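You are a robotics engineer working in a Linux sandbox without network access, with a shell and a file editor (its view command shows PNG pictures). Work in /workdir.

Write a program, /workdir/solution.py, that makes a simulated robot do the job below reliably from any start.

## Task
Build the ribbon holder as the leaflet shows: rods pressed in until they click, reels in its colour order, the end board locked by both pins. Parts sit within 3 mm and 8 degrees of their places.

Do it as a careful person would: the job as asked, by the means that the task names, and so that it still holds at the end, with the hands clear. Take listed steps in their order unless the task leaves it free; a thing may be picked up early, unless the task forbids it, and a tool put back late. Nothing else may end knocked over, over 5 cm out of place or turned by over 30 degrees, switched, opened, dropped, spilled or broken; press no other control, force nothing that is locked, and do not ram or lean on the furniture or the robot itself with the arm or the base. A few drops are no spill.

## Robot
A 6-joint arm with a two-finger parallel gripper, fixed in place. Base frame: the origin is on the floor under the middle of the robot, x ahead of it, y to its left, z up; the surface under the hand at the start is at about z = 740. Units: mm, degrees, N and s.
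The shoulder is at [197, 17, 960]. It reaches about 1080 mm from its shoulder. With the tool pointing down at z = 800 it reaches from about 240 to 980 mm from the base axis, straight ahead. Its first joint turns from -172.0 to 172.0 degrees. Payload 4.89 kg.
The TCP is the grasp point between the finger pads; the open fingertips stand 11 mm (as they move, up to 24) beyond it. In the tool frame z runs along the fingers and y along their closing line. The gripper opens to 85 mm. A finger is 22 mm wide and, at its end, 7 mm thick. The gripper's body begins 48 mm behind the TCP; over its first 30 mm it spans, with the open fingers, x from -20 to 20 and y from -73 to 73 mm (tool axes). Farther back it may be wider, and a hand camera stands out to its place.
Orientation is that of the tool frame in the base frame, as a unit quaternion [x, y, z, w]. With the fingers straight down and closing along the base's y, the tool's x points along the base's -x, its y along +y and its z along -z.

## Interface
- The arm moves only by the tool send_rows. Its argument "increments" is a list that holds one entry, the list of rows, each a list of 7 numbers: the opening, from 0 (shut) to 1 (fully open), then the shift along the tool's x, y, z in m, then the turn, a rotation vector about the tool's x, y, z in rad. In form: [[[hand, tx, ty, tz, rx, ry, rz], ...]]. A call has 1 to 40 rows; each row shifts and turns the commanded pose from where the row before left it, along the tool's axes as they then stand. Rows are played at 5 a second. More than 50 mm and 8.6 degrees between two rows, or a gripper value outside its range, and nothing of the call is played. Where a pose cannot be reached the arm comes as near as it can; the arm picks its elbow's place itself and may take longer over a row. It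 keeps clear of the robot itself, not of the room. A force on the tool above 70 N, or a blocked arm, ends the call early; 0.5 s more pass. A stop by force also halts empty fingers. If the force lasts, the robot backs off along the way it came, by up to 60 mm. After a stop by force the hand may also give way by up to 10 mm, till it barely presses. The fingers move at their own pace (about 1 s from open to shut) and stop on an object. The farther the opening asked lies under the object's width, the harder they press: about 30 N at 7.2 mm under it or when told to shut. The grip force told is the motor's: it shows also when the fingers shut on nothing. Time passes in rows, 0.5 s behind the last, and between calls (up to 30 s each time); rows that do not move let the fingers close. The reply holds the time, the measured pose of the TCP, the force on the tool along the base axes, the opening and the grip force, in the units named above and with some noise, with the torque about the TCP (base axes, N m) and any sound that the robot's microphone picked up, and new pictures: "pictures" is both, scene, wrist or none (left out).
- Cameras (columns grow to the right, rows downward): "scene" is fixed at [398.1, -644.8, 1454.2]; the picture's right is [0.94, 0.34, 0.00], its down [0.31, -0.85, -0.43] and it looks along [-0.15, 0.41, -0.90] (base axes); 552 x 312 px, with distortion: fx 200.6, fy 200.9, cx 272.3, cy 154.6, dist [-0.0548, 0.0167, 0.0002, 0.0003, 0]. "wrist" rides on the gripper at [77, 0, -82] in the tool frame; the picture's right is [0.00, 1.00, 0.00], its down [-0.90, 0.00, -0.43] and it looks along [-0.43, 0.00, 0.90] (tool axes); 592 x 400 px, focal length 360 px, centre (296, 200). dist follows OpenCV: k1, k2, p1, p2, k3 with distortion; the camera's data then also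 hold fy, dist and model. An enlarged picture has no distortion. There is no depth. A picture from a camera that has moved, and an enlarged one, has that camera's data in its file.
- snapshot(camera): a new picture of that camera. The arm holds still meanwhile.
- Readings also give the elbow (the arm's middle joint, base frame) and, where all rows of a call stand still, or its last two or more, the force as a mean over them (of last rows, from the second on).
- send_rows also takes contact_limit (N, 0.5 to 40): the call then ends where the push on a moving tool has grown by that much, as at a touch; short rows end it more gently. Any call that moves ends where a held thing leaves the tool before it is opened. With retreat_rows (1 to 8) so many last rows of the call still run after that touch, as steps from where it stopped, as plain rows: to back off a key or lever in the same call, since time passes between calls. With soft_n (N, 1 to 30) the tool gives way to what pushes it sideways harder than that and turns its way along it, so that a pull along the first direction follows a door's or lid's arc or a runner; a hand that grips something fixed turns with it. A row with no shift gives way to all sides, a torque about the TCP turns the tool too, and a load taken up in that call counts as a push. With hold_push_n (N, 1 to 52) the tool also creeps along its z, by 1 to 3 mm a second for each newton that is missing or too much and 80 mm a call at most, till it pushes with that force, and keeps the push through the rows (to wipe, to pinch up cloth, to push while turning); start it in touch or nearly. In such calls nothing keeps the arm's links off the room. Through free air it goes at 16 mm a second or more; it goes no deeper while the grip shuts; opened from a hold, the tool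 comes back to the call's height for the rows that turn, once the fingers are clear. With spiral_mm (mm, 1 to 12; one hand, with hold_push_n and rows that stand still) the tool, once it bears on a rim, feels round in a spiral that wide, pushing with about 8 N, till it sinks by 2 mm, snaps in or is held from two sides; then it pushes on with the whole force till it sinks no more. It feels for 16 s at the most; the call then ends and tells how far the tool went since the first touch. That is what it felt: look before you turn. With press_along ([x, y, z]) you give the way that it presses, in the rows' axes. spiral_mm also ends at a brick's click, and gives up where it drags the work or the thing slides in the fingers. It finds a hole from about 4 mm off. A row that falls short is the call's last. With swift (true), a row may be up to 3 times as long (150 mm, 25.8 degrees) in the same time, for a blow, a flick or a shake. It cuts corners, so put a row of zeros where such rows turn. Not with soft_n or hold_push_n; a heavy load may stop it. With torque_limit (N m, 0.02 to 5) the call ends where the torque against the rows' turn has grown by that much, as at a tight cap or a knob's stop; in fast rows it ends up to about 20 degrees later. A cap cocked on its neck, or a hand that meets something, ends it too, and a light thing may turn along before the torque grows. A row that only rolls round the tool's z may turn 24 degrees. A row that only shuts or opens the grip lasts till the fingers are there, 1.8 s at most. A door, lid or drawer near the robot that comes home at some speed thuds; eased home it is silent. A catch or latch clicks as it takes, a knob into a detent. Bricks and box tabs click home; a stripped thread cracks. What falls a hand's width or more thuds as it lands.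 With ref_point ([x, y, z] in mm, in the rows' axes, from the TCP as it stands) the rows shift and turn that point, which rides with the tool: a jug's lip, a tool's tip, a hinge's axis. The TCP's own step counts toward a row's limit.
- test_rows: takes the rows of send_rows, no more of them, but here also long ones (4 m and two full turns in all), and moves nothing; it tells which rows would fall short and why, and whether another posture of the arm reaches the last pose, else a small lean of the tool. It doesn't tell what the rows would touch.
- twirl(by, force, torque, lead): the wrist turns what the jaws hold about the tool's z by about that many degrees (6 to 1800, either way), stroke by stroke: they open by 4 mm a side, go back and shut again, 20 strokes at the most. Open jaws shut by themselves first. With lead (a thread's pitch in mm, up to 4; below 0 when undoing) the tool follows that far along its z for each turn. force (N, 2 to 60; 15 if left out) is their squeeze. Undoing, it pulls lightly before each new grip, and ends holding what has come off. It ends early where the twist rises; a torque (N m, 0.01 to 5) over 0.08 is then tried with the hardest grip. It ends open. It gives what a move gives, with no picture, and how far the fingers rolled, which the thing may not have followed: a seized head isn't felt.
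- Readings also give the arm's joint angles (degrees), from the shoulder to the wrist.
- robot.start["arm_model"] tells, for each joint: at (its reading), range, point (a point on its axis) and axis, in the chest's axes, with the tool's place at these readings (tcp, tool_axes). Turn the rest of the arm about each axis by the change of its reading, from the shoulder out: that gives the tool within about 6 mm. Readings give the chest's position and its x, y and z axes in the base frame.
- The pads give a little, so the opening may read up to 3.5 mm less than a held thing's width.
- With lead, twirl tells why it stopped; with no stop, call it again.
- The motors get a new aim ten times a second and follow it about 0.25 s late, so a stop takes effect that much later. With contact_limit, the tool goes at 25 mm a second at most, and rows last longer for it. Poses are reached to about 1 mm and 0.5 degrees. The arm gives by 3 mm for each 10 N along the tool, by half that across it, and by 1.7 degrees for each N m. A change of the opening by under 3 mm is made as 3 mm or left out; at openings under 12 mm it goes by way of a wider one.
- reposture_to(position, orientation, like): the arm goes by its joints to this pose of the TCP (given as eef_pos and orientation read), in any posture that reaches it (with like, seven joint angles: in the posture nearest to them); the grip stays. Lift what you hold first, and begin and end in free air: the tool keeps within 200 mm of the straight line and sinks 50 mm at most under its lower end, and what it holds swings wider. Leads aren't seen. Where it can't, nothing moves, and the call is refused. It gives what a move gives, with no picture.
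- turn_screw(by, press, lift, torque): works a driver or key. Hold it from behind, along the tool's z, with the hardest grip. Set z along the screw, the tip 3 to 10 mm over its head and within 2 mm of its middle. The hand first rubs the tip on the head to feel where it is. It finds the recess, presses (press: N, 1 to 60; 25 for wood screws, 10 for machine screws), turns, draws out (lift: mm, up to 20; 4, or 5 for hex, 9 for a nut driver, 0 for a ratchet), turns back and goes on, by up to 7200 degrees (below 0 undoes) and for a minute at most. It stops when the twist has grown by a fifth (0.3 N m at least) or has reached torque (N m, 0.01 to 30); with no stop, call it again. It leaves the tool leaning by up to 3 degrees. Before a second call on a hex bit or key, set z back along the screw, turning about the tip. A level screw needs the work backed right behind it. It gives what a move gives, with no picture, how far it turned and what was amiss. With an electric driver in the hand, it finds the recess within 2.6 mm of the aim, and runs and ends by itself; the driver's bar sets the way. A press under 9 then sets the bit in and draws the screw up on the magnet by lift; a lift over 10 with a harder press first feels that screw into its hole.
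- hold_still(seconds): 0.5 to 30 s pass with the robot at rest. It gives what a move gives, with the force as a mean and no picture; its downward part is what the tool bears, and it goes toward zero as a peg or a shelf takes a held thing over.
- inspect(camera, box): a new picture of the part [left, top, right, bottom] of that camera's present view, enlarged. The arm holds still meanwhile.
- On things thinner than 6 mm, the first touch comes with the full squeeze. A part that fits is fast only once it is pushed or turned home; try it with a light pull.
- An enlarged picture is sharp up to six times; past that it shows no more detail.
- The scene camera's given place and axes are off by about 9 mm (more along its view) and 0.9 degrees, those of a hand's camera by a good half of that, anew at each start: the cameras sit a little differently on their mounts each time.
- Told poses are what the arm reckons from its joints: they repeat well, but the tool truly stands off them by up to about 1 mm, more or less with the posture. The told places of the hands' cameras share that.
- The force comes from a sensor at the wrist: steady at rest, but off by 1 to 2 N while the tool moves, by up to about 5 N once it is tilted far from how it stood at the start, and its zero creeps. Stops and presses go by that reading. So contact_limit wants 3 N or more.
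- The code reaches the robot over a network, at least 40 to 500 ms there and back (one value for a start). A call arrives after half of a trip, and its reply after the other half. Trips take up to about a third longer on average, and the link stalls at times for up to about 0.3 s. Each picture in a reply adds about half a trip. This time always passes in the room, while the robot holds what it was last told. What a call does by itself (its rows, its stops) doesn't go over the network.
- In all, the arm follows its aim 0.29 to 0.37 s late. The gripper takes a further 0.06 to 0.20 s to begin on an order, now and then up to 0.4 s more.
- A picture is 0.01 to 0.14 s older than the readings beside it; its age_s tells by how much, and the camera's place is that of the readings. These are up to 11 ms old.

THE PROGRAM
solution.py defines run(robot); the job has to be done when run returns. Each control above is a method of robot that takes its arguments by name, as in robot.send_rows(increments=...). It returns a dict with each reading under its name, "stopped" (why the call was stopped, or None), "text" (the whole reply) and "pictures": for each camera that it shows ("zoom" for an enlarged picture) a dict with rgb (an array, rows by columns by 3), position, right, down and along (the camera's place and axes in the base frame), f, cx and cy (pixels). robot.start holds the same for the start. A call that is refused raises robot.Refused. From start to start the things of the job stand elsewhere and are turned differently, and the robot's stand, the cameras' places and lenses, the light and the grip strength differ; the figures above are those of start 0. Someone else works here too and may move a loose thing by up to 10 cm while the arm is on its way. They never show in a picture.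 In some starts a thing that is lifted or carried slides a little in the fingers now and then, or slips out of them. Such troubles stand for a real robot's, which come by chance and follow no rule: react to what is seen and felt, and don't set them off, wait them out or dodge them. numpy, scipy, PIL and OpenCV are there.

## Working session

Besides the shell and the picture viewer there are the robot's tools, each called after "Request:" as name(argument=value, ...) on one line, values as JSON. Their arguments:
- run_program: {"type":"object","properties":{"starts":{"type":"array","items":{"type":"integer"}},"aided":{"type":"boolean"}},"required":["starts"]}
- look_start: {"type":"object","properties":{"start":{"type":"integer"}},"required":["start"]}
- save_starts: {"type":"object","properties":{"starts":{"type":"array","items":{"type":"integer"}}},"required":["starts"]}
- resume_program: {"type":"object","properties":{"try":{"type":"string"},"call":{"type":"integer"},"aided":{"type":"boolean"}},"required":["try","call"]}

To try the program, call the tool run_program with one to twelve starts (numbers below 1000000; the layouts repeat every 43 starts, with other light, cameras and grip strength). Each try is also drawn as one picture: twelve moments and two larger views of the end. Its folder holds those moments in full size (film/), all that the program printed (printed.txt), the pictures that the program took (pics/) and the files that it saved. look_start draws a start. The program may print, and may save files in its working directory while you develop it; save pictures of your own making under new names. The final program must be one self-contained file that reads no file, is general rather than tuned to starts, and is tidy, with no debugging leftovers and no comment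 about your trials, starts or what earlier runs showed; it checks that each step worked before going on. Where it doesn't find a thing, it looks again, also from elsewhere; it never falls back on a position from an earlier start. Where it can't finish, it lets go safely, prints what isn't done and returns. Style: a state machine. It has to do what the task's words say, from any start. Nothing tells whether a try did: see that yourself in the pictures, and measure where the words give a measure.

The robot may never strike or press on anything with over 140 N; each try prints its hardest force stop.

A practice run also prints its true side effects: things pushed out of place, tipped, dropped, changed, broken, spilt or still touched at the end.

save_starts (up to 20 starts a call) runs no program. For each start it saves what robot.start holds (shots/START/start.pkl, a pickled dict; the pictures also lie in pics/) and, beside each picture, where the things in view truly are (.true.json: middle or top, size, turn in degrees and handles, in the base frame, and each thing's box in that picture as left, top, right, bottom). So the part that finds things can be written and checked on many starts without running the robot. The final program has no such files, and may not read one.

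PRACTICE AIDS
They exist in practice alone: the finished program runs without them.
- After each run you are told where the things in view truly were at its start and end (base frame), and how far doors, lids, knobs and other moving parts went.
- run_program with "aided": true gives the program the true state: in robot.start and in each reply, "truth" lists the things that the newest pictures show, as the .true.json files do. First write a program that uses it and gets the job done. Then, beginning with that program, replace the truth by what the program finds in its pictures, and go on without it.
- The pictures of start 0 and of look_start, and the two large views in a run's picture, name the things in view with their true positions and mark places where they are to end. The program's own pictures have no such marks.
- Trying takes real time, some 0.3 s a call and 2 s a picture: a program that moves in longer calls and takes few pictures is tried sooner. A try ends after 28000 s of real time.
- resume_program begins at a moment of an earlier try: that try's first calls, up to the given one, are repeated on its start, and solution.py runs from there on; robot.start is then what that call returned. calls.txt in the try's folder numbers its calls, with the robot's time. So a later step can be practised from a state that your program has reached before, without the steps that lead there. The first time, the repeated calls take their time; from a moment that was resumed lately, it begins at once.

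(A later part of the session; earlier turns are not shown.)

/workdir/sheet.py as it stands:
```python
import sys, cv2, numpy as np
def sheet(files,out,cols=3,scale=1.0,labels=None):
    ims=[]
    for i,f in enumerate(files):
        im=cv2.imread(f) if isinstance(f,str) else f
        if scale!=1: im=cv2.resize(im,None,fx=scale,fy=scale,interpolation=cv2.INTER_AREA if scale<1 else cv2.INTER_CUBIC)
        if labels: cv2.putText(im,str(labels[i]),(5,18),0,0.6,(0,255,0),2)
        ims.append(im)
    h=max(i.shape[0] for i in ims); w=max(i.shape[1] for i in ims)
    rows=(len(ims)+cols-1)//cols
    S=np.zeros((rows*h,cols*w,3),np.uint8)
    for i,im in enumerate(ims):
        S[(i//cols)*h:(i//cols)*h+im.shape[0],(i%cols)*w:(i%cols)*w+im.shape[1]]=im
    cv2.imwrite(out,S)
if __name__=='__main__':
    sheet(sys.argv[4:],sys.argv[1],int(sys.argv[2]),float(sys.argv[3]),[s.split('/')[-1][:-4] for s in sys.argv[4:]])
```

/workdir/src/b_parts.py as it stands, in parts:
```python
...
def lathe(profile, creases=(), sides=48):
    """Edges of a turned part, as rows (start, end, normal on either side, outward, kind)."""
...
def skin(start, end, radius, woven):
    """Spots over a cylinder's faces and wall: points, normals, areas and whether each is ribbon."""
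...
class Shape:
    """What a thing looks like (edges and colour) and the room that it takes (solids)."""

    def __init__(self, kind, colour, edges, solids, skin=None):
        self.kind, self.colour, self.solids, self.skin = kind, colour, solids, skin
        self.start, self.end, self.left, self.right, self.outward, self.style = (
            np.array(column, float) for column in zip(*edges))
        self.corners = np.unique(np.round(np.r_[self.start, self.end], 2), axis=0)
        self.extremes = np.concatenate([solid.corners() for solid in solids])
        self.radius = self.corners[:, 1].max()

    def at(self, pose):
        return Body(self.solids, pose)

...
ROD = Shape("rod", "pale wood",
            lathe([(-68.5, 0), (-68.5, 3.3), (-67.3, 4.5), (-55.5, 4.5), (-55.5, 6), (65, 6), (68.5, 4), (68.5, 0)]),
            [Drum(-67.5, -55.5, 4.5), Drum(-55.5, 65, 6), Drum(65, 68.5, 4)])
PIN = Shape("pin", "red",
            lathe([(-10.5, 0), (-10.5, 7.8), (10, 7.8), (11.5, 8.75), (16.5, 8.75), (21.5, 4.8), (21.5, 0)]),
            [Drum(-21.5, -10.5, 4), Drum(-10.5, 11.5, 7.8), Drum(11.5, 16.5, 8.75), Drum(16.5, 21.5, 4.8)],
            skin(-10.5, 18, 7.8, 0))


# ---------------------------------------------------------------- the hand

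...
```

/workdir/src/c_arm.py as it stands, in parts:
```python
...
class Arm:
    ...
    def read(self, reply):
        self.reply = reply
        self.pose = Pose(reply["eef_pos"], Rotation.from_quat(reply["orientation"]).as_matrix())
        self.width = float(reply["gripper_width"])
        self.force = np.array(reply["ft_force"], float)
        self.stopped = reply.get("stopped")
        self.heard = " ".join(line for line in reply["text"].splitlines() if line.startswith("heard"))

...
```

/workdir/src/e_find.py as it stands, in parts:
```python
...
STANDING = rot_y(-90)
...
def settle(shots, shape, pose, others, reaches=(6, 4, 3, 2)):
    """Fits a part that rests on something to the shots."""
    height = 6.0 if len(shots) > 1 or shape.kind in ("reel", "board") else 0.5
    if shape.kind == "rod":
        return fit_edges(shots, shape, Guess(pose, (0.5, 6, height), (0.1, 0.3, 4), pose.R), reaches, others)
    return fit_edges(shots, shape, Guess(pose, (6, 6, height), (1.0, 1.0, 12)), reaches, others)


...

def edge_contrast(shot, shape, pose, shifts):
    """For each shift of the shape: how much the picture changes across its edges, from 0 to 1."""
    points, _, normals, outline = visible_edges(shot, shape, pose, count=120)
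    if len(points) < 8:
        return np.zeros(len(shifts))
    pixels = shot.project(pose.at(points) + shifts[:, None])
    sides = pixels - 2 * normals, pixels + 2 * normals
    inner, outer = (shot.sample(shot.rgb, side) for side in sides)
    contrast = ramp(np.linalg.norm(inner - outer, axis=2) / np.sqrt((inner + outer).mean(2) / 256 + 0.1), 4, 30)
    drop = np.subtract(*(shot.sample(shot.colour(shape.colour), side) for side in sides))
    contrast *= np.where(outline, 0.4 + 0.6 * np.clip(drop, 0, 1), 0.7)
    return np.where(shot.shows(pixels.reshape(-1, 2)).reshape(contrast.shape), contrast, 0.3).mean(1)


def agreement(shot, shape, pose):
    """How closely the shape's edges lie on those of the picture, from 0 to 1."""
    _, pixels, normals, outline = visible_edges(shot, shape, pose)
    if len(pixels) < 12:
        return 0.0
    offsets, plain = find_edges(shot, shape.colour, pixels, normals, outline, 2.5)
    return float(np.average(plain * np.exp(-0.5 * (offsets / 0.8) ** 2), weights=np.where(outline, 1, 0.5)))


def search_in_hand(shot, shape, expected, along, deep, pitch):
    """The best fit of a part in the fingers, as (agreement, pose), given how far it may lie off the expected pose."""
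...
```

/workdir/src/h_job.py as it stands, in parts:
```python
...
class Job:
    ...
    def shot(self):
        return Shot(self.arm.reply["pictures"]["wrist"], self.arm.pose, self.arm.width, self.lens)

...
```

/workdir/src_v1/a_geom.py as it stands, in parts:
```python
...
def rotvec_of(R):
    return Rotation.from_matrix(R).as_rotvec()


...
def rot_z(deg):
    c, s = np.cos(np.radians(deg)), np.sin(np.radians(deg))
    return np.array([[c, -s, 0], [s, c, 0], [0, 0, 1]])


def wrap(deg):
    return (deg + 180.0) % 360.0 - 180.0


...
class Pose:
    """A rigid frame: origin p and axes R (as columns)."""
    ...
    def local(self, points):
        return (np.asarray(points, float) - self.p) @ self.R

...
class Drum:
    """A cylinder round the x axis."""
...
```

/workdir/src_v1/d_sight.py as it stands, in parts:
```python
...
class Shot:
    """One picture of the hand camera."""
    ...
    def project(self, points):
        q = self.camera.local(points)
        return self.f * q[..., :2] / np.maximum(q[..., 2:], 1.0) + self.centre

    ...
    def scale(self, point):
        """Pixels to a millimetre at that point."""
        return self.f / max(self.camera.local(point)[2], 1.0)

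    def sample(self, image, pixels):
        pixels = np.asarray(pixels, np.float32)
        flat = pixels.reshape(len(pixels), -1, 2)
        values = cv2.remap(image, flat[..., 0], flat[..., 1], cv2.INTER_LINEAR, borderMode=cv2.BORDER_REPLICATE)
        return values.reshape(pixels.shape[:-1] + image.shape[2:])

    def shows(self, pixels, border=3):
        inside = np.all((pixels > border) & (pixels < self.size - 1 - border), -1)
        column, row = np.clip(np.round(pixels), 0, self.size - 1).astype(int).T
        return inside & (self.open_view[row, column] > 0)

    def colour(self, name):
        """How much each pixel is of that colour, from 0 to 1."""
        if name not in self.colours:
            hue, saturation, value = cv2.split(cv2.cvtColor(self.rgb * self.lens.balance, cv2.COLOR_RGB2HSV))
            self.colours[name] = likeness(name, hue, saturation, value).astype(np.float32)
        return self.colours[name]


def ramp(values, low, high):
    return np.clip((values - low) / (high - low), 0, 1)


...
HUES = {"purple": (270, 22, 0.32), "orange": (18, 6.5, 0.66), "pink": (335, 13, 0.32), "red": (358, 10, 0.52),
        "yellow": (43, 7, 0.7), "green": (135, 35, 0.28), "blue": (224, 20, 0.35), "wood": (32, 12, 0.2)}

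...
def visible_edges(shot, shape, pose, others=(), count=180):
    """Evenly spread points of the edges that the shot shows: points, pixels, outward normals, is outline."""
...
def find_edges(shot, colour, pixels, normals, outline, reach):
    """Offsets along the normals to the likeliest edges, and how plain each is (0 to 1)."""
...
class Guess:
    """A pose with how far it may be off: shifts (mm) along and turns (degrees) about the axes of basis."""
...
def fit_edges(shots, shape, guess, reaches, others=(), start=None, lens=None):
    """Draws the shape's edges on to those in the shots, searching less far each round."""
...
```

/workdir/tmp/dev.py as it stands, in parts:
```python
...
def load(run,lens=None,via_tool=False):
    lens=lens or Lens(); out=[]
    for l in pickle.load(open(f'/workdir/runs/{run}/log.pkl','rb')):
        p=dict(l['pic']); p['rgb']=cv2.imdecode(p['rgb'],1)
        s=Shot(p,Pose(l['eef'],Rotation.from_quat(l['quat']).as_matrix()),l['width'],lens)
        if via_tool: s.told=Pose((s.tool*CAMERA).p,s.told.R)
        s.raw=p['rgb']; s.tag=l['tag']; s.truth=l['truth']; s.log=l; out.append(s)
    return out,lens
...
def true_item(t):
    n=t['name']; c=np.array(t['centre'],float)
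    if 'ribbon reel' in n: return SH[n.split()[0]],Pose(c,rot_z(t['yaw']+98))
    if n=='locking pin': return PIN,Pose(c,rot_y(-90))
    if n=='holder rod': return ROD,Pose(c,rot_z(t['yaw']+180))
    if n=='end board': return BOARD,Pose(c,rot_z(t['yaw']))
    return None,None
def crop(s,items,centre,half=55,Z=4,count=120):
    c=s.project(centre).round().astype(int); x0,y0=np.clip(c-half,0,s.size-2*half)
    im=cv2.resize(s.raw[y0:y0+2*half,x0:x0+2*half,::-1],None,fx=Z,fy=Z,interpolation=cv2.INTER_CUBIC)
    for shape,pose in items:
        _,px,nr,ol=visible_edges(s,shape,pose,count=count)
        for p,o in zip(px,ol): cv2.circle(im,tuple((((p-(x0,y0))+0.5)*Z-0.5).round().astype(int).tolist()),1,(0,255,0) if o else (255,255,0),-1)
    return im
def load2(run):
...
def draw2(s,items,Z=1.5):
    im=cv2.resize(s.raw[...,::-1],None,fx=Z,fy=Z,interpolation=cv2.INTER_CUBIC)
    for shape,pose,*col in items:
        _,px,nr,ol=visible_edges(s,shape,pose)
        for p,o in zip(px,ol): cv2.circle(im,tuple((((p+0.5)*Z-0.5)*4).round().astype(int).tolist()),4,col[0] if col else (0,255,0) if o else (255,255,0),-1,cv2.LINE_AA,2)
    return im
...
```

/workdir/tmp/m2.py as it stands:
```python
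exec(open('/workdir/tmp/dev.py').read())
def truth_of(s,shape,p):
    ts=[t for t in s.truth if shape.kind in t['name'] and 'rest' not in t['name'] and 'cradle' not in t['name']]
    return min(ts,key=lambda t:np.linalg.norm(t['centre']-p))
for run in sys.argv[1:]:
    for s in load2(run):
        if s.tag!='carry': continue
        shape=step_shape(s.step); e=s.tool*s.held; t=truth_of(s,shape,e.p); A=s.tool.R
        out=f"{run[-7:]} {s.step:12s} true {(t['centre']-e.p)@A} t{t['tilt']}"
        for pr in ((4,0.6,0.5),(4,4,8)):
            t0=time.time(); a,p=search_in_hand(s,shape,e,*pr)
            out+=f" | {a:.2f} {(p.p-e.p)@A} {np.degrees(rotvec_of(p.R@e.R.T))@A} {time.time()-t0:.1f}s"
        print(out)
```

Request:
resume_program(try="016_start7", call=234, aided=true)

```text
start 7: the program ran to its end; ended at 404 s after 4 calls; force stops 0; side effects: none; picture: runs/018_start7/film.png
truly, at the start (base frame, mm): locking pin middle [416.0, 227.0, 761.0], turned -9.0 degrees; locking pin middle [468.0, 91.0, 766.0], turned -86.0 degrees; end board middle [416.0, 3.0, 791.0], turned -86.0 degrees; red ribbon reel middle [465.0, 646.0, 776.0], turned 160.0 degrees; yellow ribbon reel middle [357.0, 566.0, 776.0], turned 160.0 degrees; green ribbon reel middle [478.0, 705.0, 776.0], turned 160.0 degrees; blue ribbon reel middle [373.0, 636.0, 776.0], turned 160.0 degrees; purple ribbon reel middle [439.0, 527.0, 776.0], turned 160.0 degrees; orange ribbon reel middle [388.0, 707.0, 776.0], turned 160.0 degrees; pink ribbon reel middle [452.0, 589.0, 776.0], turned 160.0 degrees; holder rod middle [356.0, 98.0, 771.0], turned 92.0 degrees; holder rod middle [408.0, 102.0, 771.0], turned 92.0 degrees; rod rest middle [411.0, 75.0, 755.0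], turned -86.0 degrees; ribbon holder leaflet middle [738.0, 305.0, 873.0], turned -97.0 degrees
truly, at the end (base frame, mm): locking pin middle [416.0, 227.0, 761.0], turned -9.0 degrees; locking pin middle [487.0, 322.0, 764.0], turned -74.0 degrees; end board middle [425.0, 339.0, 790.0], turned -90.0 degrees; red ribbon reel middle [387.0, 434.0, 791.0], turned 0.0 degrees; yellow ribbon reel middle [387.0, 409.0, 791.0], turned 0.0 degrees; green ribbon reel middle [387.0, 384.0, 791.0], turned 1.0 degrees; blue ribbon reel middle [387.0, 357.0, 791.0], turned 110.0 degrees; purple ribbon reel middle [463.0, 431.0, 791.0], turned 179.0 degrees; orange ribbon reel middle [463.0, 397.0, 791.0], turned 164.0 degrees; pink ribbon reel middle [463.0, 362.0, 791.0], turned 180.0 degrees; holder rod middle [463.0, 393.0, 792.0], turned 147.0 degrees; holder rod middle [387.0, 393.0, 792.0], turned 155.0 degrees; rod rest middle [411.0, 75.0, 755.0], turned -86.0 degrees; ribbon holder leaflet middle [738.0, 305.0, 873.0], turned -97.0 degrees; reel cradle middle [416.0, 627.0, 748.0], turned -103.0 degrees; pom-pom packet middle [345.0, -205.0, 749.0], turned -12.0 degrees
[383.35927219 227.         834.44935111] 808.6934858824337
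```

```bash
cd /workdir; cat > tmp/m3.py <<'E'
exec(open('/workdir/tmp/dev.py').read())
z,w,p,R=pickle.load(open('/workdir/runs/018_start7/z.pkl','rb'))
lens=load2('016_start7')[0].lens
s=Shot(z,Pose(p,R),25,lens); s.raw=z['rgb']; s.open_view[:]=1
print(z['rgb'].shape,z['f'],z['cx'],z['cy'])
pose=Pose((416,227,761.5),STANDING)
pose=fit_edges([s],PIN,Guess(pose,(3,3,0.01),(0.01,0.01,0.01)),(20,12,8,4)); print(pose.p, s.scale(pose.p))
im=draw2(s,[(PIN,pose)],Z=1.5)
for x,r in ((-21.5,4),(-10.5,4)):
    t=np.linspace(0,6.28,30)
    for q in s.project(pose.at(np.c_[x+0*t,r*np.cos(t),r*np.sin(t)])): cv2.circle(im,tuple(((q+.5)*1.5).astype(int).tolist()),1,(255,0,0),-1)
cv2.imwrite('/workdir/tmp/o.png',im)
E
python3 tmp/m3.py
```

```text
(400, 592, 3) 1438.7 300.0 340.0
[415.5 227.  761.5] 8.465391627895457
```

View /workdir/tmp/o.png

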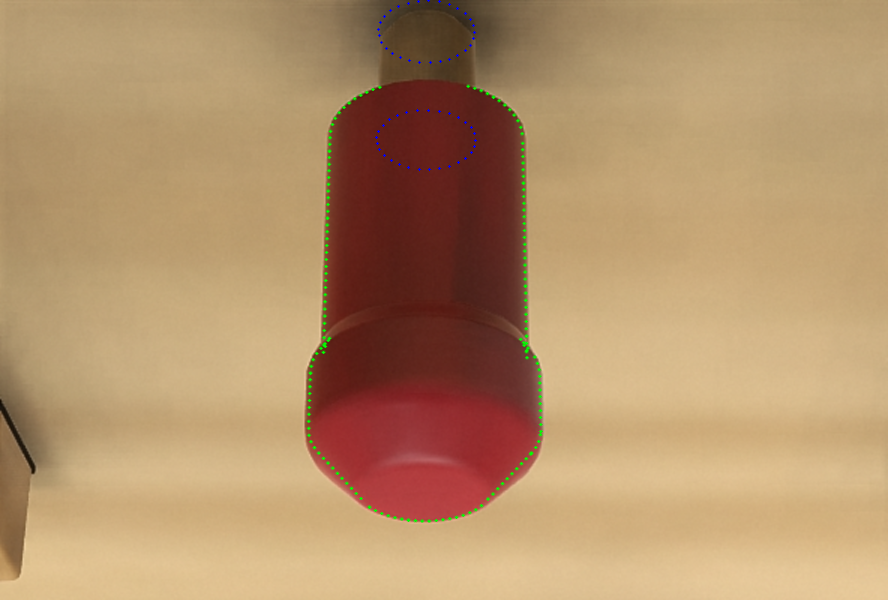

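```bash
cd /workdir; python3 - <<'E'
p='src/b_parts.py'; s=open(p).read()
a=s.index('PIN = Shape'); b=s.index('# ---------------------------------------------------------------- the hand')
s=s[:a]+'''PIN = Shape("pin", "red",
            lathe([(-10.5, 0), (-10.5, 7.95), (10, 7.95), (11.3, 8.95), (17.2, 8.95), (21.5, 5), (21.5, 0)]),
            [Drum(-21.5, -10.5, 4), Drum(-10.5, 11.3, 7.95), Drum(11.3, 17.2, 8.95), Drum(17.2, 21.5, 5)],
            skin(-10.5, 18, 8, 0))


'''+s[b:]
open(p,'w').write(s)
E
cat > tmp/m1.py <<'E'
exec(open('/workdir/tmp/dev.py').read())
ims=[]
for run in ('016_start4','016_start7'):
    for s in load2(run):
        if s.tag=='carry' and 'pin' in s.step:
            e=s.tool*s.held
            r=[search_in_hand(s,PIN,e,*pr) for pr in ((4,0.6,0.5),(4,4,8))]
            print([(round(a,2),(p.p-e.p)@s.tool.R,np.degrees(rotvec_of(p.R@e.R.T))@s.tool.R) for a,p in r])
            ims.append(np.vstack([crop(s,[],e.p,half=55,Z=3),crop(s,[(PIN,r[0][1])],e.p,half=55,Z=3),crop(s,[(PIN,r[1][1])],e.p,half=55,Z=3)]))
cv2.imwrite('/workdir/tmp/o.png',np.hstack(ims))
E
python3 tmp/m1.py
```

```text
[(0.1, array([-3.1, -0.6,  0.1]), array([-0. ,  0. , -0.1])), (0.2, array([9.7, 0.7, 7.7]), array([  0., -10.,   0.]))]
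[(0.3, array([ 3. , -0.6, -0.1]), array([-0.2,  0.1, -0.1])), (0.75, array([-7.3,  0.3,  3.8]), array([  0. , -14.3,   0.1]))]
[(0.49, array([0.2, 0. , 0.4]), array([ 0.7, -0.5,  0.2])), (0.8, array([-7.5,  0.1,  3.3]), array([  0.4, -14.7,   0.3]))]
[(0.1, array([-3.6,  0.1, -0.5]), array([ 0. , -0.3, -0. ])), (0.18, array([11.4, -0.9,  9.2]), array([-0.1, 23.5, -0.1]))]
[(0.39, array([ 0.6, -0.5,  0.4]), array([-0.4, -0.4, -0.1])), (0.81, array([-5.9, -0.7,  4.7]), array([ 0.2, -9.7,  0.1]))]
[(0.47, array([ 0.3, -0.6,  0.3]), array([-0.1, -0.9, -0. ])), (0.84, array([-5.7, -0.7,  4. ]), array([ -0.1, -10. ,  -0. ]))]
```

View /workdir/tmp/o.png

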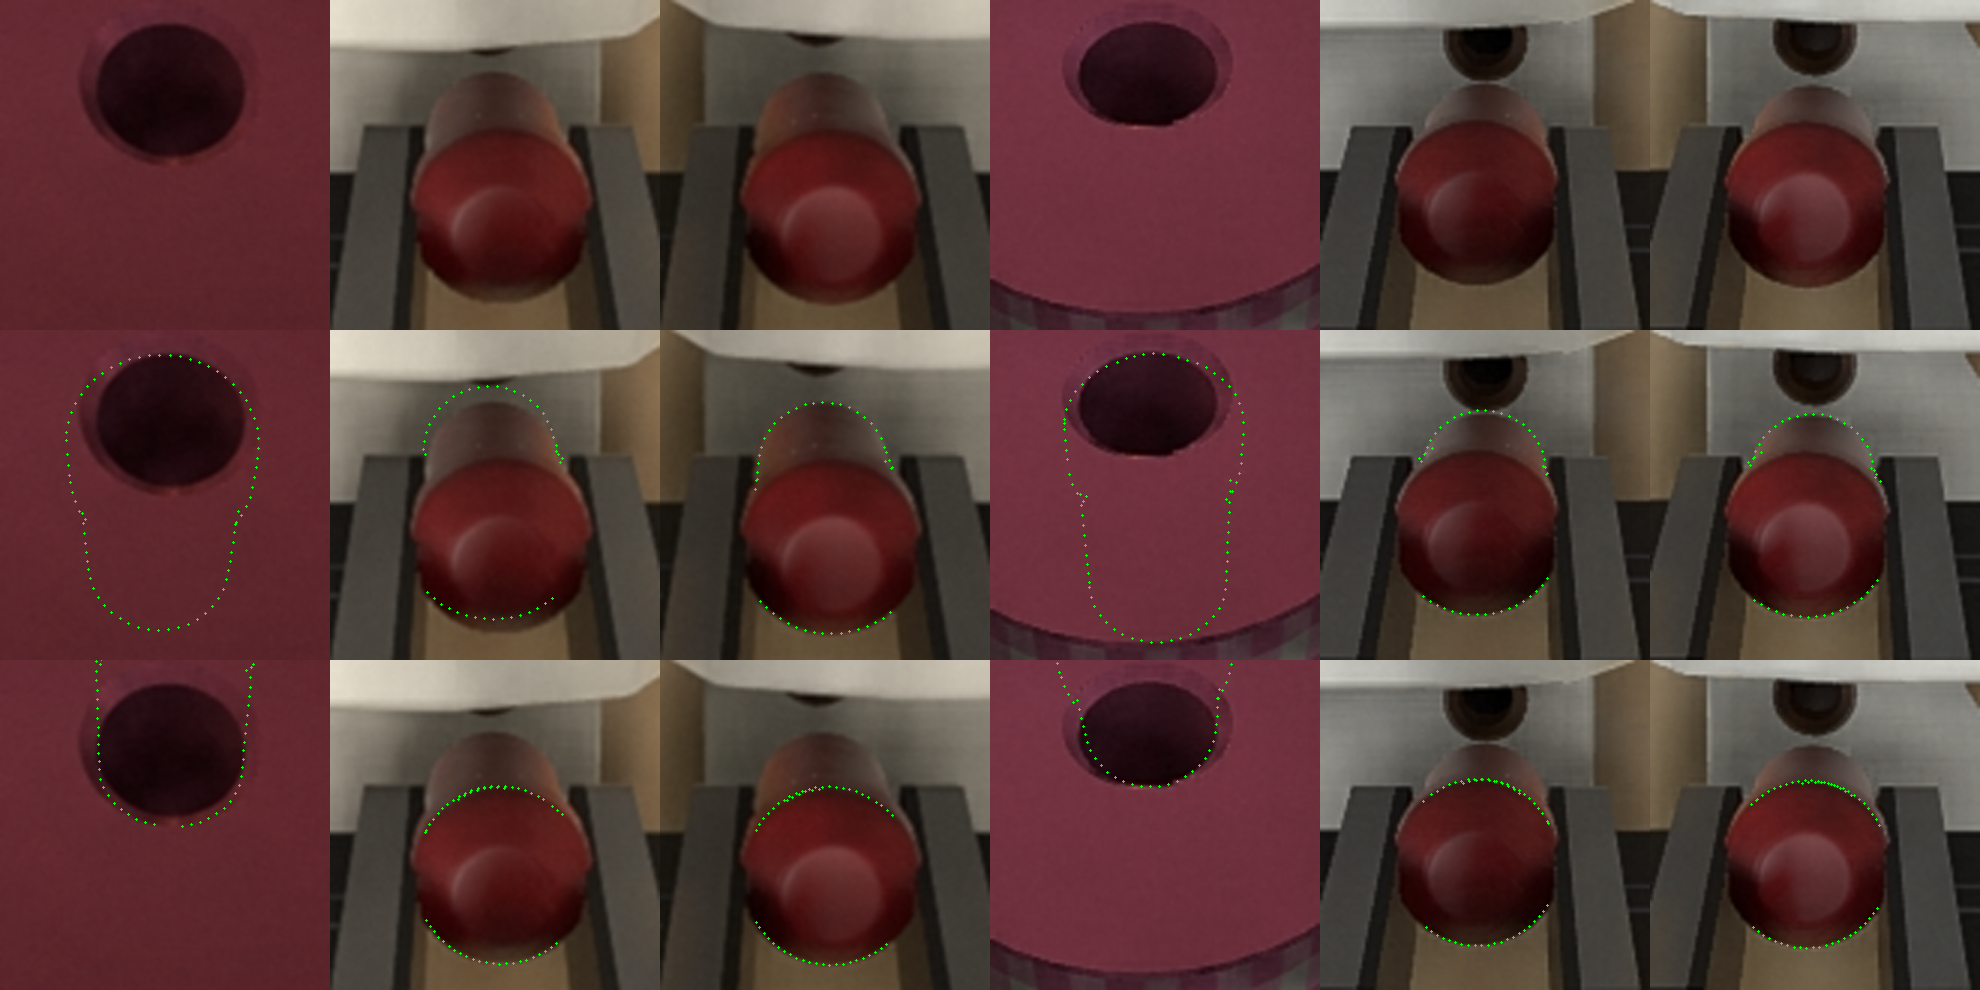

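```bash
cd /workdir; cat > tmp/m1.py <<'E'
exec(open('/workdir/tmp/dev.py').read())
ims=[]
for run in ('016_start4','016_start7'):
    for s in load2(run):
        if s.tag=='carry' and s.step.endswith('pin'):
            e=s.tool*s.held
            h,sa,v=cv2.split(cv2.cvtColor(s.rgb*s.lens.balance,cv2.COLOR_RGB2HSV))
            c=s.project(e.p).round().astype(int)
            col=slice(c[1]-45,c[1]+50,3)
            print(run,s.step); print(wrap(h[col,c[0]]).round().astype(int)); print((100*sa[col,c[0]]).round().astype(int)); print(v[col,c[0]].round().astype(int))
E
python3 tmp/m1.py
```

```text
016_start4 far pin
[113  27  30  33  27  12   9   9   9   6   5   3  -1   0   0  -1   0  -2  -2  -2  -2  -2  -1   0   0   0   0   2   8  17  25  31]
[ 0  2 19 11 11 33 37 39 40 38 40 60 67 70 68 70 70 63 54 61 66 71 76 78 77 77 79 76 65 47 42 39]
[156 148  68  65  71  53  55  55  55  57  58  55  67  73  76  77  79  83  89  82  78  73  68  64  57  52  48  46  45  59  79  98]
016_start4 near pin
[-81  28  34  37  28  11   7   6   7   5   7   4   1  -1  -1  -1  -1  -2  -5  -5  -4  -4  -3  -3  -3  -3  -2  -2   1   7  16  31]
[ 0 36  8  9  8 32 42 42 39 41 43 61 71 74 73 73 73 64 47 49 51 55 57 59 59 61 63 64 72 66 57 36]
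[140  31  70  69  70  51  52  55  56  55  56  53  66  75  81  82  82  90 109 103  96  91  87  82  77  72  70  69  60  63  71  92]
016_start7 far pin
[29 34 11 23 22 24 11  9 11  9  4  0  0  0  0 -1 -2 -2 -2 -2 -1  0  1  1  1  2  7 15 25 32 32 32]
[10 36 52 67 66 57 32 42 41 38 53 67 69 69 70 71 68 73 77 76 78 78 76 78 78 77 67 58 47 35 36 37]
[14  3  6 15 21 30 56 55 55 58 53 60 65 66 67 69 72 69 67 66 60 52 48 43 40 39 42 47 60 90 92 94]
016_start7 near pin
[17 13 20 23 26 30 15  8  6  7  3 -1 -1 -1 -1 -2 -4 -6 -6 -6 -4 -5 -5 -5 -4 -4  0  7 14 31 34 34]
[28 21 31 75 61 10 14 33 32 31 39 64 67 68 69 68 50 42 44 47 47 50 51 51 53 56 66 63 57 31 31 31]
[ 24  27  26  19  24  65  72  58  62  67  63  66  75  75  75  81 105 113 107 102  96  89  87  83  78  74  65  66  70 105 106 109]
```

```bash
cd /workdir; python3 - <<'E'
p='src/b_parts.py'; s=open(p).read()
s=s.replace('''    def __init__(self, kind, colour, edges, solids, skin=None):
        self.kind, self.colour, self.solids, self.skin = kind, colour, solids, skin
''','''    def __init__(self, kind, colour, edges, solids, skin=None, edge_colour=None):
        self.kind, self.colour, self.solids, self.skin = kind, colour, solids, skin
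        self.edge_colour = edge_colour or colour
''')
s=s.replace("skin(-10.5, 18, 8, 0))",'skin(-10.5, 18, 8, 0), "glossy red")')
open(p,'w').write(s)
for p in ('src/d_sight.py','src/e_find.py'):
    s=open(p).read()
    s=s.replace("find_edges(shot, shape.colour","find_edges(shot, shape.edge_colour").replace("shot.sample(shot.colour(shape.colour), side)","shot.sample(shot.colour(shape.edge_colour), side)")
    s=s.replace('''"wood": (32, 12, 0.2)}''','''"wood": (32, 12, 0.2),
        "glossy red": (0, 17, 0.22)}''')
    open(p,'w').write(s)
E
python3 tmp/m2.py 016_start4 016_start7 | grep -E " pin|board"
```

```text
_start4 pink reel    true [ 0.2 -0.2  0.3] t90 | 0.62 [-0.1 -0.1  0.8] [-0.2  1.  -0.1] 0.0s | 0.62 [-0.2 -0.   0.9] [-0.   1.2 -0.1] 0.5s
_start4 end board    true [-0.2  0.3  1. ] t0 | 0.56 [ 0.1  0.7 -0.3] [-0.6  0.3  0.3] 0.0s | 0.56 [ 5.8  0.4 -1.5] [-0.3 -0.2  0.3] 0.6s
_start4 end board    true [0.8 0.3 0.9] t2 | 0.62 [0.  0.1 0.9] [-0.3  0.6 -0.3] 0.0s | 0.65 [-0.   0.3  1.8] [-0.5  0.7 -0.3] 0.6s
_start4 far pin      true [1.  0.8 0.4] t1 | 0.67 [ 0.8 -0.   0.1] [ 1.  -0.8  0.3] 0.0s | 0.74 [ 2.8 -0.1 -2.6] [ 0.7 -2.9  0.3] 0.4s
_start4 near pin     true [0.2 0.5 0.1] t1 | 0.73 [ 0.  -0.1  0.5] [ 0.8 -0.5  0.3] 0.0s | 0.73 [-0.8 -0.1  1.6] [1.1 0.2 0.3] 0.4s
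_start7 pink reel    true [0.5 0.3 0.1] t90 | 0.68 [-0.6 -0.5  0.6] [ 0.   0.8 -0.2] 0.0s | 0.69 [-0.7 -0.5  0.8] [-0.1  1.  -0.1] 0.5s
_start7 end board    true [ 0.5  0.2 -2.2] t1 | 0.53 [ 0.2 -0.1  0. ] [-0.5  0.1  0.1] 0.0s | 0.53 [ 0.2 -0.1  0. ] [-0.5  0.2  0.1] 0.6s
_start7 far pin      true [-0.3 -0.5  1.2] t0 | 0.66 [ 0.4 -0.4  0.4] [-0.5 -1.2 -0.2] 0.0s | 0.72 [-5.8 -0.7  3.1] [  0.3 -13.4   0.2] 0.4s
_start7 near pin     true [-0.6 -0.7  1.3] t1 | 0.73 [ 0.3 -0.6  0.1] [ 0.1 -1.3  0. ] 0.0s | 0.79 [-5.6 -0.6  3.8] [ -0.3 -10.3  -0.2] 0.4s
```

```bash
cd /workdir; python3 - <<'E'
p='src/e_find.py'; s=open(p).read()
s=s.replace('''    offsets, plain = find_edges(shot, shape.edge_colour, pixels, normals, outline, 2.5)
    return float(np.average''','''    offsets, plain = find_edges(shot, shape.edge_colour, pixels, normals, outline, 2.5)
    if shape.skin is not None:
        plain -= outline * shot.sample(shot.colour(shape.edge_colour), pixels + 4 * normals)
    return float(np.average''')
open(p,'w').write(s)
E
python3 tmp/m2.py 016_start4 016_start7 | grep -E " pin|reel"
```

```text
_start4 purple reel  true [-1.3 -0.  -1.1] t90 | 0.62 [-2.1  0.2 -0.3] [-0.2  0.9 -0.4] 0.0s | 0.57 [-2.2  0.2 -0.2] [-0.3  1.1 -0.2] 0.4s
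_start4 orange reel  true [-0.3  0.1 -0.9] t90 | 0.62 [-0.5  0.4 -0.2] [-0.   0.7 -0.4] 0.0s | 0.64 [-0.5  0.4 -0.2] [-0.1  0.8 -0.5] 0.4s
_start4 pink reel    true [ 0.2 -0.2  0.3] t90 | 0.60 [-0.1 -0.1  0.8] [-0.2  1.  -0.1] 0.0s | 0.60 [-0.2 -0.   0.9] [-0.   1.2 -0.1] 0.4s
_start4 red reel     true [ 0.4 -0.4  0.5] t90 | 0.64 [-0.3  0.3  0.8] [0.1 0.8 0.1] 0.0s | 0.67 [-0.3  0.2  1. ] [ 0.2  0.5 -0.1] 0.4s
_start4 yellow reel  true [-0.2  0.2  0.3] t90 | 0.73 [-0.6  0.5  1.1] [ 0.   0.2 -0.3] 0.0s | 0.74 [-0.7  0.5  1.2] [ 0.1  0.3 -0.3] 0.4s
_start4 green reel   true [-1.5 -0.2 -0.6] t90 | 0.58 [-1.5  0.3 -0.7] [-0.3  0.8  0.1] 0.0s | 0.59 [-1.5  0.3 -0.7] [0.  1.1 0.4] 0.4s
_start4 blue reel    true [ 0.1 -0.3  0.2] t89 | 0.61 [-0.6  0.2  0.6] [ 0.1  1.  -0.1] 0.0s | 0.62 [-0.7  0.2  0.7] [-0.2  1.3  0.1] 0.4s
_start4 far pin      true [1.  0.8 0.4] t1 | 0.67 [ 0.8 -0.   0.1] [ 1.  -0.8  0.3] 0.0s | 0.74 [ 2.8 -0.1 -2.6] [ 0.7 -2.9  0.3] 0.3s
_start4 near pin     true [0.2 0.5 0.1] t1 | 0.73 [ 0.  -0.1  0.5] [ 0.8 -0.5  0.3] 0.0s | 0.72 [-0.8 -0.1  1.6] [1.1 0.2 0.3] 0.3s
_start7 purple reel  true [ 0.1 -0.3 -0.8] t90 | 0.68 [-1.1 -0.7 -0.3] [0.1 0.6 0.3] 0.0s | 0.70 [-1.1 -0.7 -0.4] [0.2 0.8 0.2] 0.5s
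_start7 orange reel  true [ 0.  -0.4 -1.1] t90 | 0.66 [-0.7 -0.7 -0.7] [0.3 0.6 0.4] 0.0s | 0.69 [-0.7 -0.8 -0.8] [0.2 1.2 0.1] 0.5s
_start7 pink reel    true [0.5 0.3 0.1] t90 | 0.68 [-0.6 -0.5  0.6] [ 0.   0.8 -0.2] 0.0s | 0.69 [-0.7 -0.5  0.8] [-0.1  1.  -0.1] 0.5s
_start7 red reel     true [ 0.5 -0.4  0.5] t90 | 0.77 [ 0.  -0.5  0.6] [0.  0.2 0.4] 0.0s | 0.77 [ 0.  -0.5  0.6] [0.  0.2 0.4] 0.5s
_start7 yellow reel  true [ 0.2 -0.1  0.8] t90 | 0.73 [-0.4 -0.6  1.4] [0.1 0.6 0.3] 0.0s | 0.74 [-0.6 -0.7  1.6] [0.2 0.8 0.2] 0.4s
_start7 green reel   true [-0.9  0.1 -0.1] t89 | 0.68 [-1.2 -0.5  0. ] [0.  1.2 0.3] 0.0s | 0.71 [-1.2 -0.5  0. ] [0.1 1.8 0.3] 0.4s
_start7 blue reel    true [ 0.6 -0.4 -0.5] t90 | 0.65 [-0.7 -0.4 -0.4] [-0.2  0.9 -0. ] 0.0s | 0.68 [-0.8 -0.4 -0.4] [-0.1  1.3  0.1] 0.4s
_start7 far pin      true [-0.3 -0.5  1.2] t0 | 0.66 [ 0.4 -0.4  0.4] [-0.5 -1.2 -0.2] 0.0s | 0.66 [-2.2 -0.1  4.1] [-1.2  0.  -0.4] 0.3s
_start7 near pin     true [-0.6 -0.7  1.3] t1 | 0.73 [ 0.3 -0.6  0.1] [ 0.1 -1.3  0. ] 0.0s | 0.77 [ 1.3 -0.6 -1.4] [ 0.1 -2.4 -0.1] 0.3s
```

```bash
cd /workdir; cat > tmp/m1.py <<'E'
exec(open('/workdir/tmp/dev.py').read())
ims=[]
for run in ('016_start2','016_start4'):
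    for s in load2(run):
        if s.tag in('locate','approach') and s.step=='far rod':
            items=[true_item(t) for t in s.truth if t['name']=='holder rod']
            ims.append(draw2(s,items[:0],Z=1.2))
cv2.imwrite('/workdir/tmp/o.png',np.vstack([np.hstack(ims[:2]),np.hstack(ims[-2:])]))
E
python3 tmp/m1.py
```

```text
(no output)
```

View /workdir/tmp/o.png

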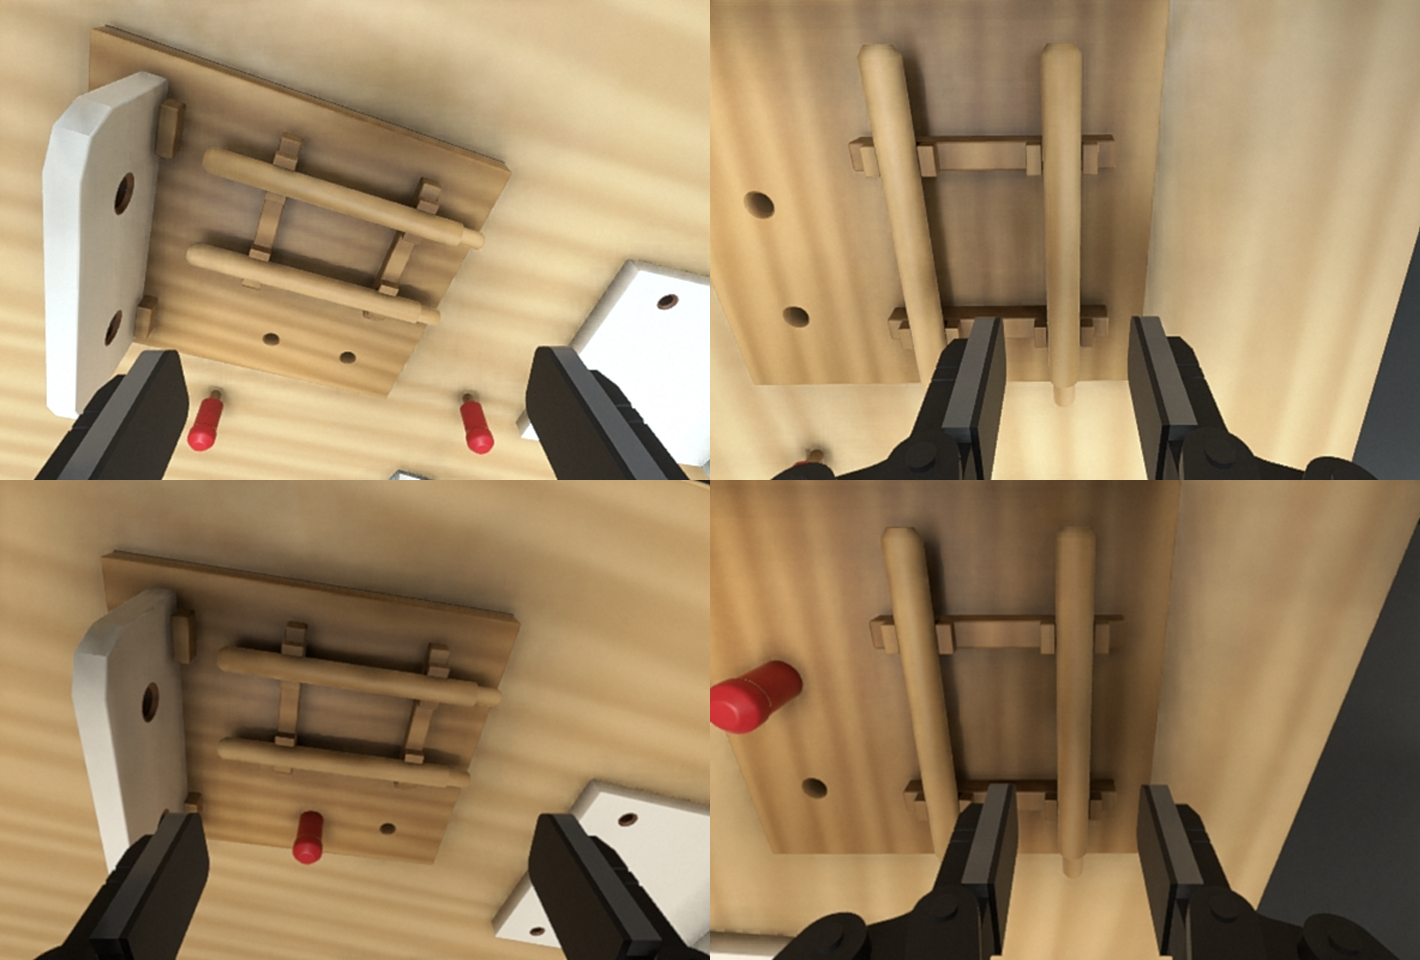

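```bash
cd /workdir; python3 - <<'E'
p='src/e_find.py'; s=open(p).read()
s=s.replace('''def edge_contrast(shot, shape, pose, shifts):
    """For each shift of the shape: how much the picture changes across its edges, from 0 to 1."""
    points, _, normals, outline = visible_edges(shot, shape, pose, count=120)''','''def edge_contrast(shot, shape, pose, shifts, count=120):
    """For each shift of the shape: how much the picture changes across its edges, from 0 to 1."""
    points, _, normals, outline = visible_edges(shot, shape, pose, count=count)''')
s+='''

def end_contrast(shot, pose, shifts):
    """For each shift of a rod along itself: how plainly the shot shows the outlines of both its ends."""
    points, _, normals, _ = visible_edges(shot, ROD, pose, count=500)
    ends = (points[:, 0] < -55) | (points[:, 0] > 62)
    if not ends.any():
        return np.zeros(len(shifts))
    pixels = shot.project(pose.at(points[ends] + shifts[:, None, None] * (1, 0, 0)))
    shade = np.log(shot.rgb.mean(2) + 10)
    inner, outer = (shot.sample(shade, pixels + side * 1.5 * normals[ends]) for side in (-1, 1))
    seen = shot.shows(pixels.reshape(-1, 2)).reshape(inner.shape)
    weights = np.where(np.abs(points[ends, 0]) > 65, 2.0, 1.0) * np.where(np.abs(points[ends, 0] + 55.5) < 0.1, 3.0, 1.0)
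    return ((ramp(np.abs(inner - outer), 0.01, 0.12) - 0.4) * seen) @ weights * shot.scale(pose.p) / 100


def align_rod(shots, pose):
    """Slides a rod along itself, either way round, to where the shots show its ends."""
    shifts = np.arange(-16, 16.1, 0.5)
    ways = [pose, pose * Pose(R=rot_z(180))]
    scores = np.array([sum(end_contrast(shot, way, shifts) for shot in shots) for way in ways])
    way, shift = np.unravel_index(scores.argmax(), scores.shape)
    print(scores.max(1))
    return ways[way] * Pose((shifts[shift], 0, 0))
'''
open(p,'w').write(s)
E
cat > tmp/m1.py <<'E'
exec(open('/workdir/tmp/dev.py').read())
np.set_printoptions(precision=2)
rng=np.random.default_rng(0)
def test(shots,t,tag):
    _,P=true_item(t)
    P0=P*Pose((rng.uniform(-8,8),0,0),rot_z(180*rng.integers(2)))
    P0=settle(shots,ROD,P0,[],(4,3,2))
    Q=align_rod(shots,P0)
    print('    ',tag,len(shots),'err',P.local(Q.p),'dir',round(P.R[:,0]@Q.R[:,0]))
for run in ('015_start7','016_start2','016_start4','016_start7'):
    sh=load2(run)
    for st in ('far rod','near rod'):
        ss=[s for s in sh if s.tag in('locate','approach') and s.step==st][:2]
        t=min([t for t in ss[1].truth if t['name']=='holder rod'],key=lambda t:np.linalg.norm(t['centre']-ss[1].tool.p))
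        test(ss[:1],t,run+' loc'); test(ss[1:],t,run+' app')
E
python3 tmp/m1.py | paste - -
```

```text
[0.49 0.75]	     015_start7 loc 1 err [0.5  0.15 0.17] dir 1
[1.13 0.94]	     015_start7 app 1 err [-0.67  0.2   0.58] dir 1
[0.85 0.78]	     015_start7 loc 1 err [ 0.45 -0.07  0.12] dir 1
[0.57 1.33]	     015_start7 app 1 err [ 0.17 -0.26  0.65] dir 1
[0.7  1.04]	     016_start2 loc 1 err [-0.66 -0.61  0.17] dir 1
[0.51 1.27]	     016_start2 app 1 err [-0.54 -0.63  0.02] dir 1
[0.89 0.74]	     016_start2 loc 1 err [-1.69 -0.65 -0.  ] dir 1
[-0.04 -0.04]	     016_start2 app 1 err [ 0.22 -0.24 -0.18] dir 1
[0.62 1.07]	     016_start4 loc 1 err [-0.48 -0.55  0.22] dir 1
[1.48 0.74]	     016_start4 app 1 err [-0.34 -0.28  0.43] dir 1
[1.33 0.74]	     016_start4 loc 1 err [ 0.19 -0.51  0.21] dir 1
[0.99 1.25]	     016_start4 app 1 err [-0.32 -0.59  0.1 ] dir 1
[0.68 0.36]	     016_start7 loc 1 err [ 0.08 -0.19  0.14] dir 1
[1.26 1.16]	     016_start7 app 1 err [-0.79  0.21  0.58] dir 1
[1.01 0.53]	     016_start7 loc 1 err [ 0.61 -0.32  0.17] dir 1
[0.67 1.42]	     016_start7 app 1 err [0.29 0.17 0.37] dir 1
```

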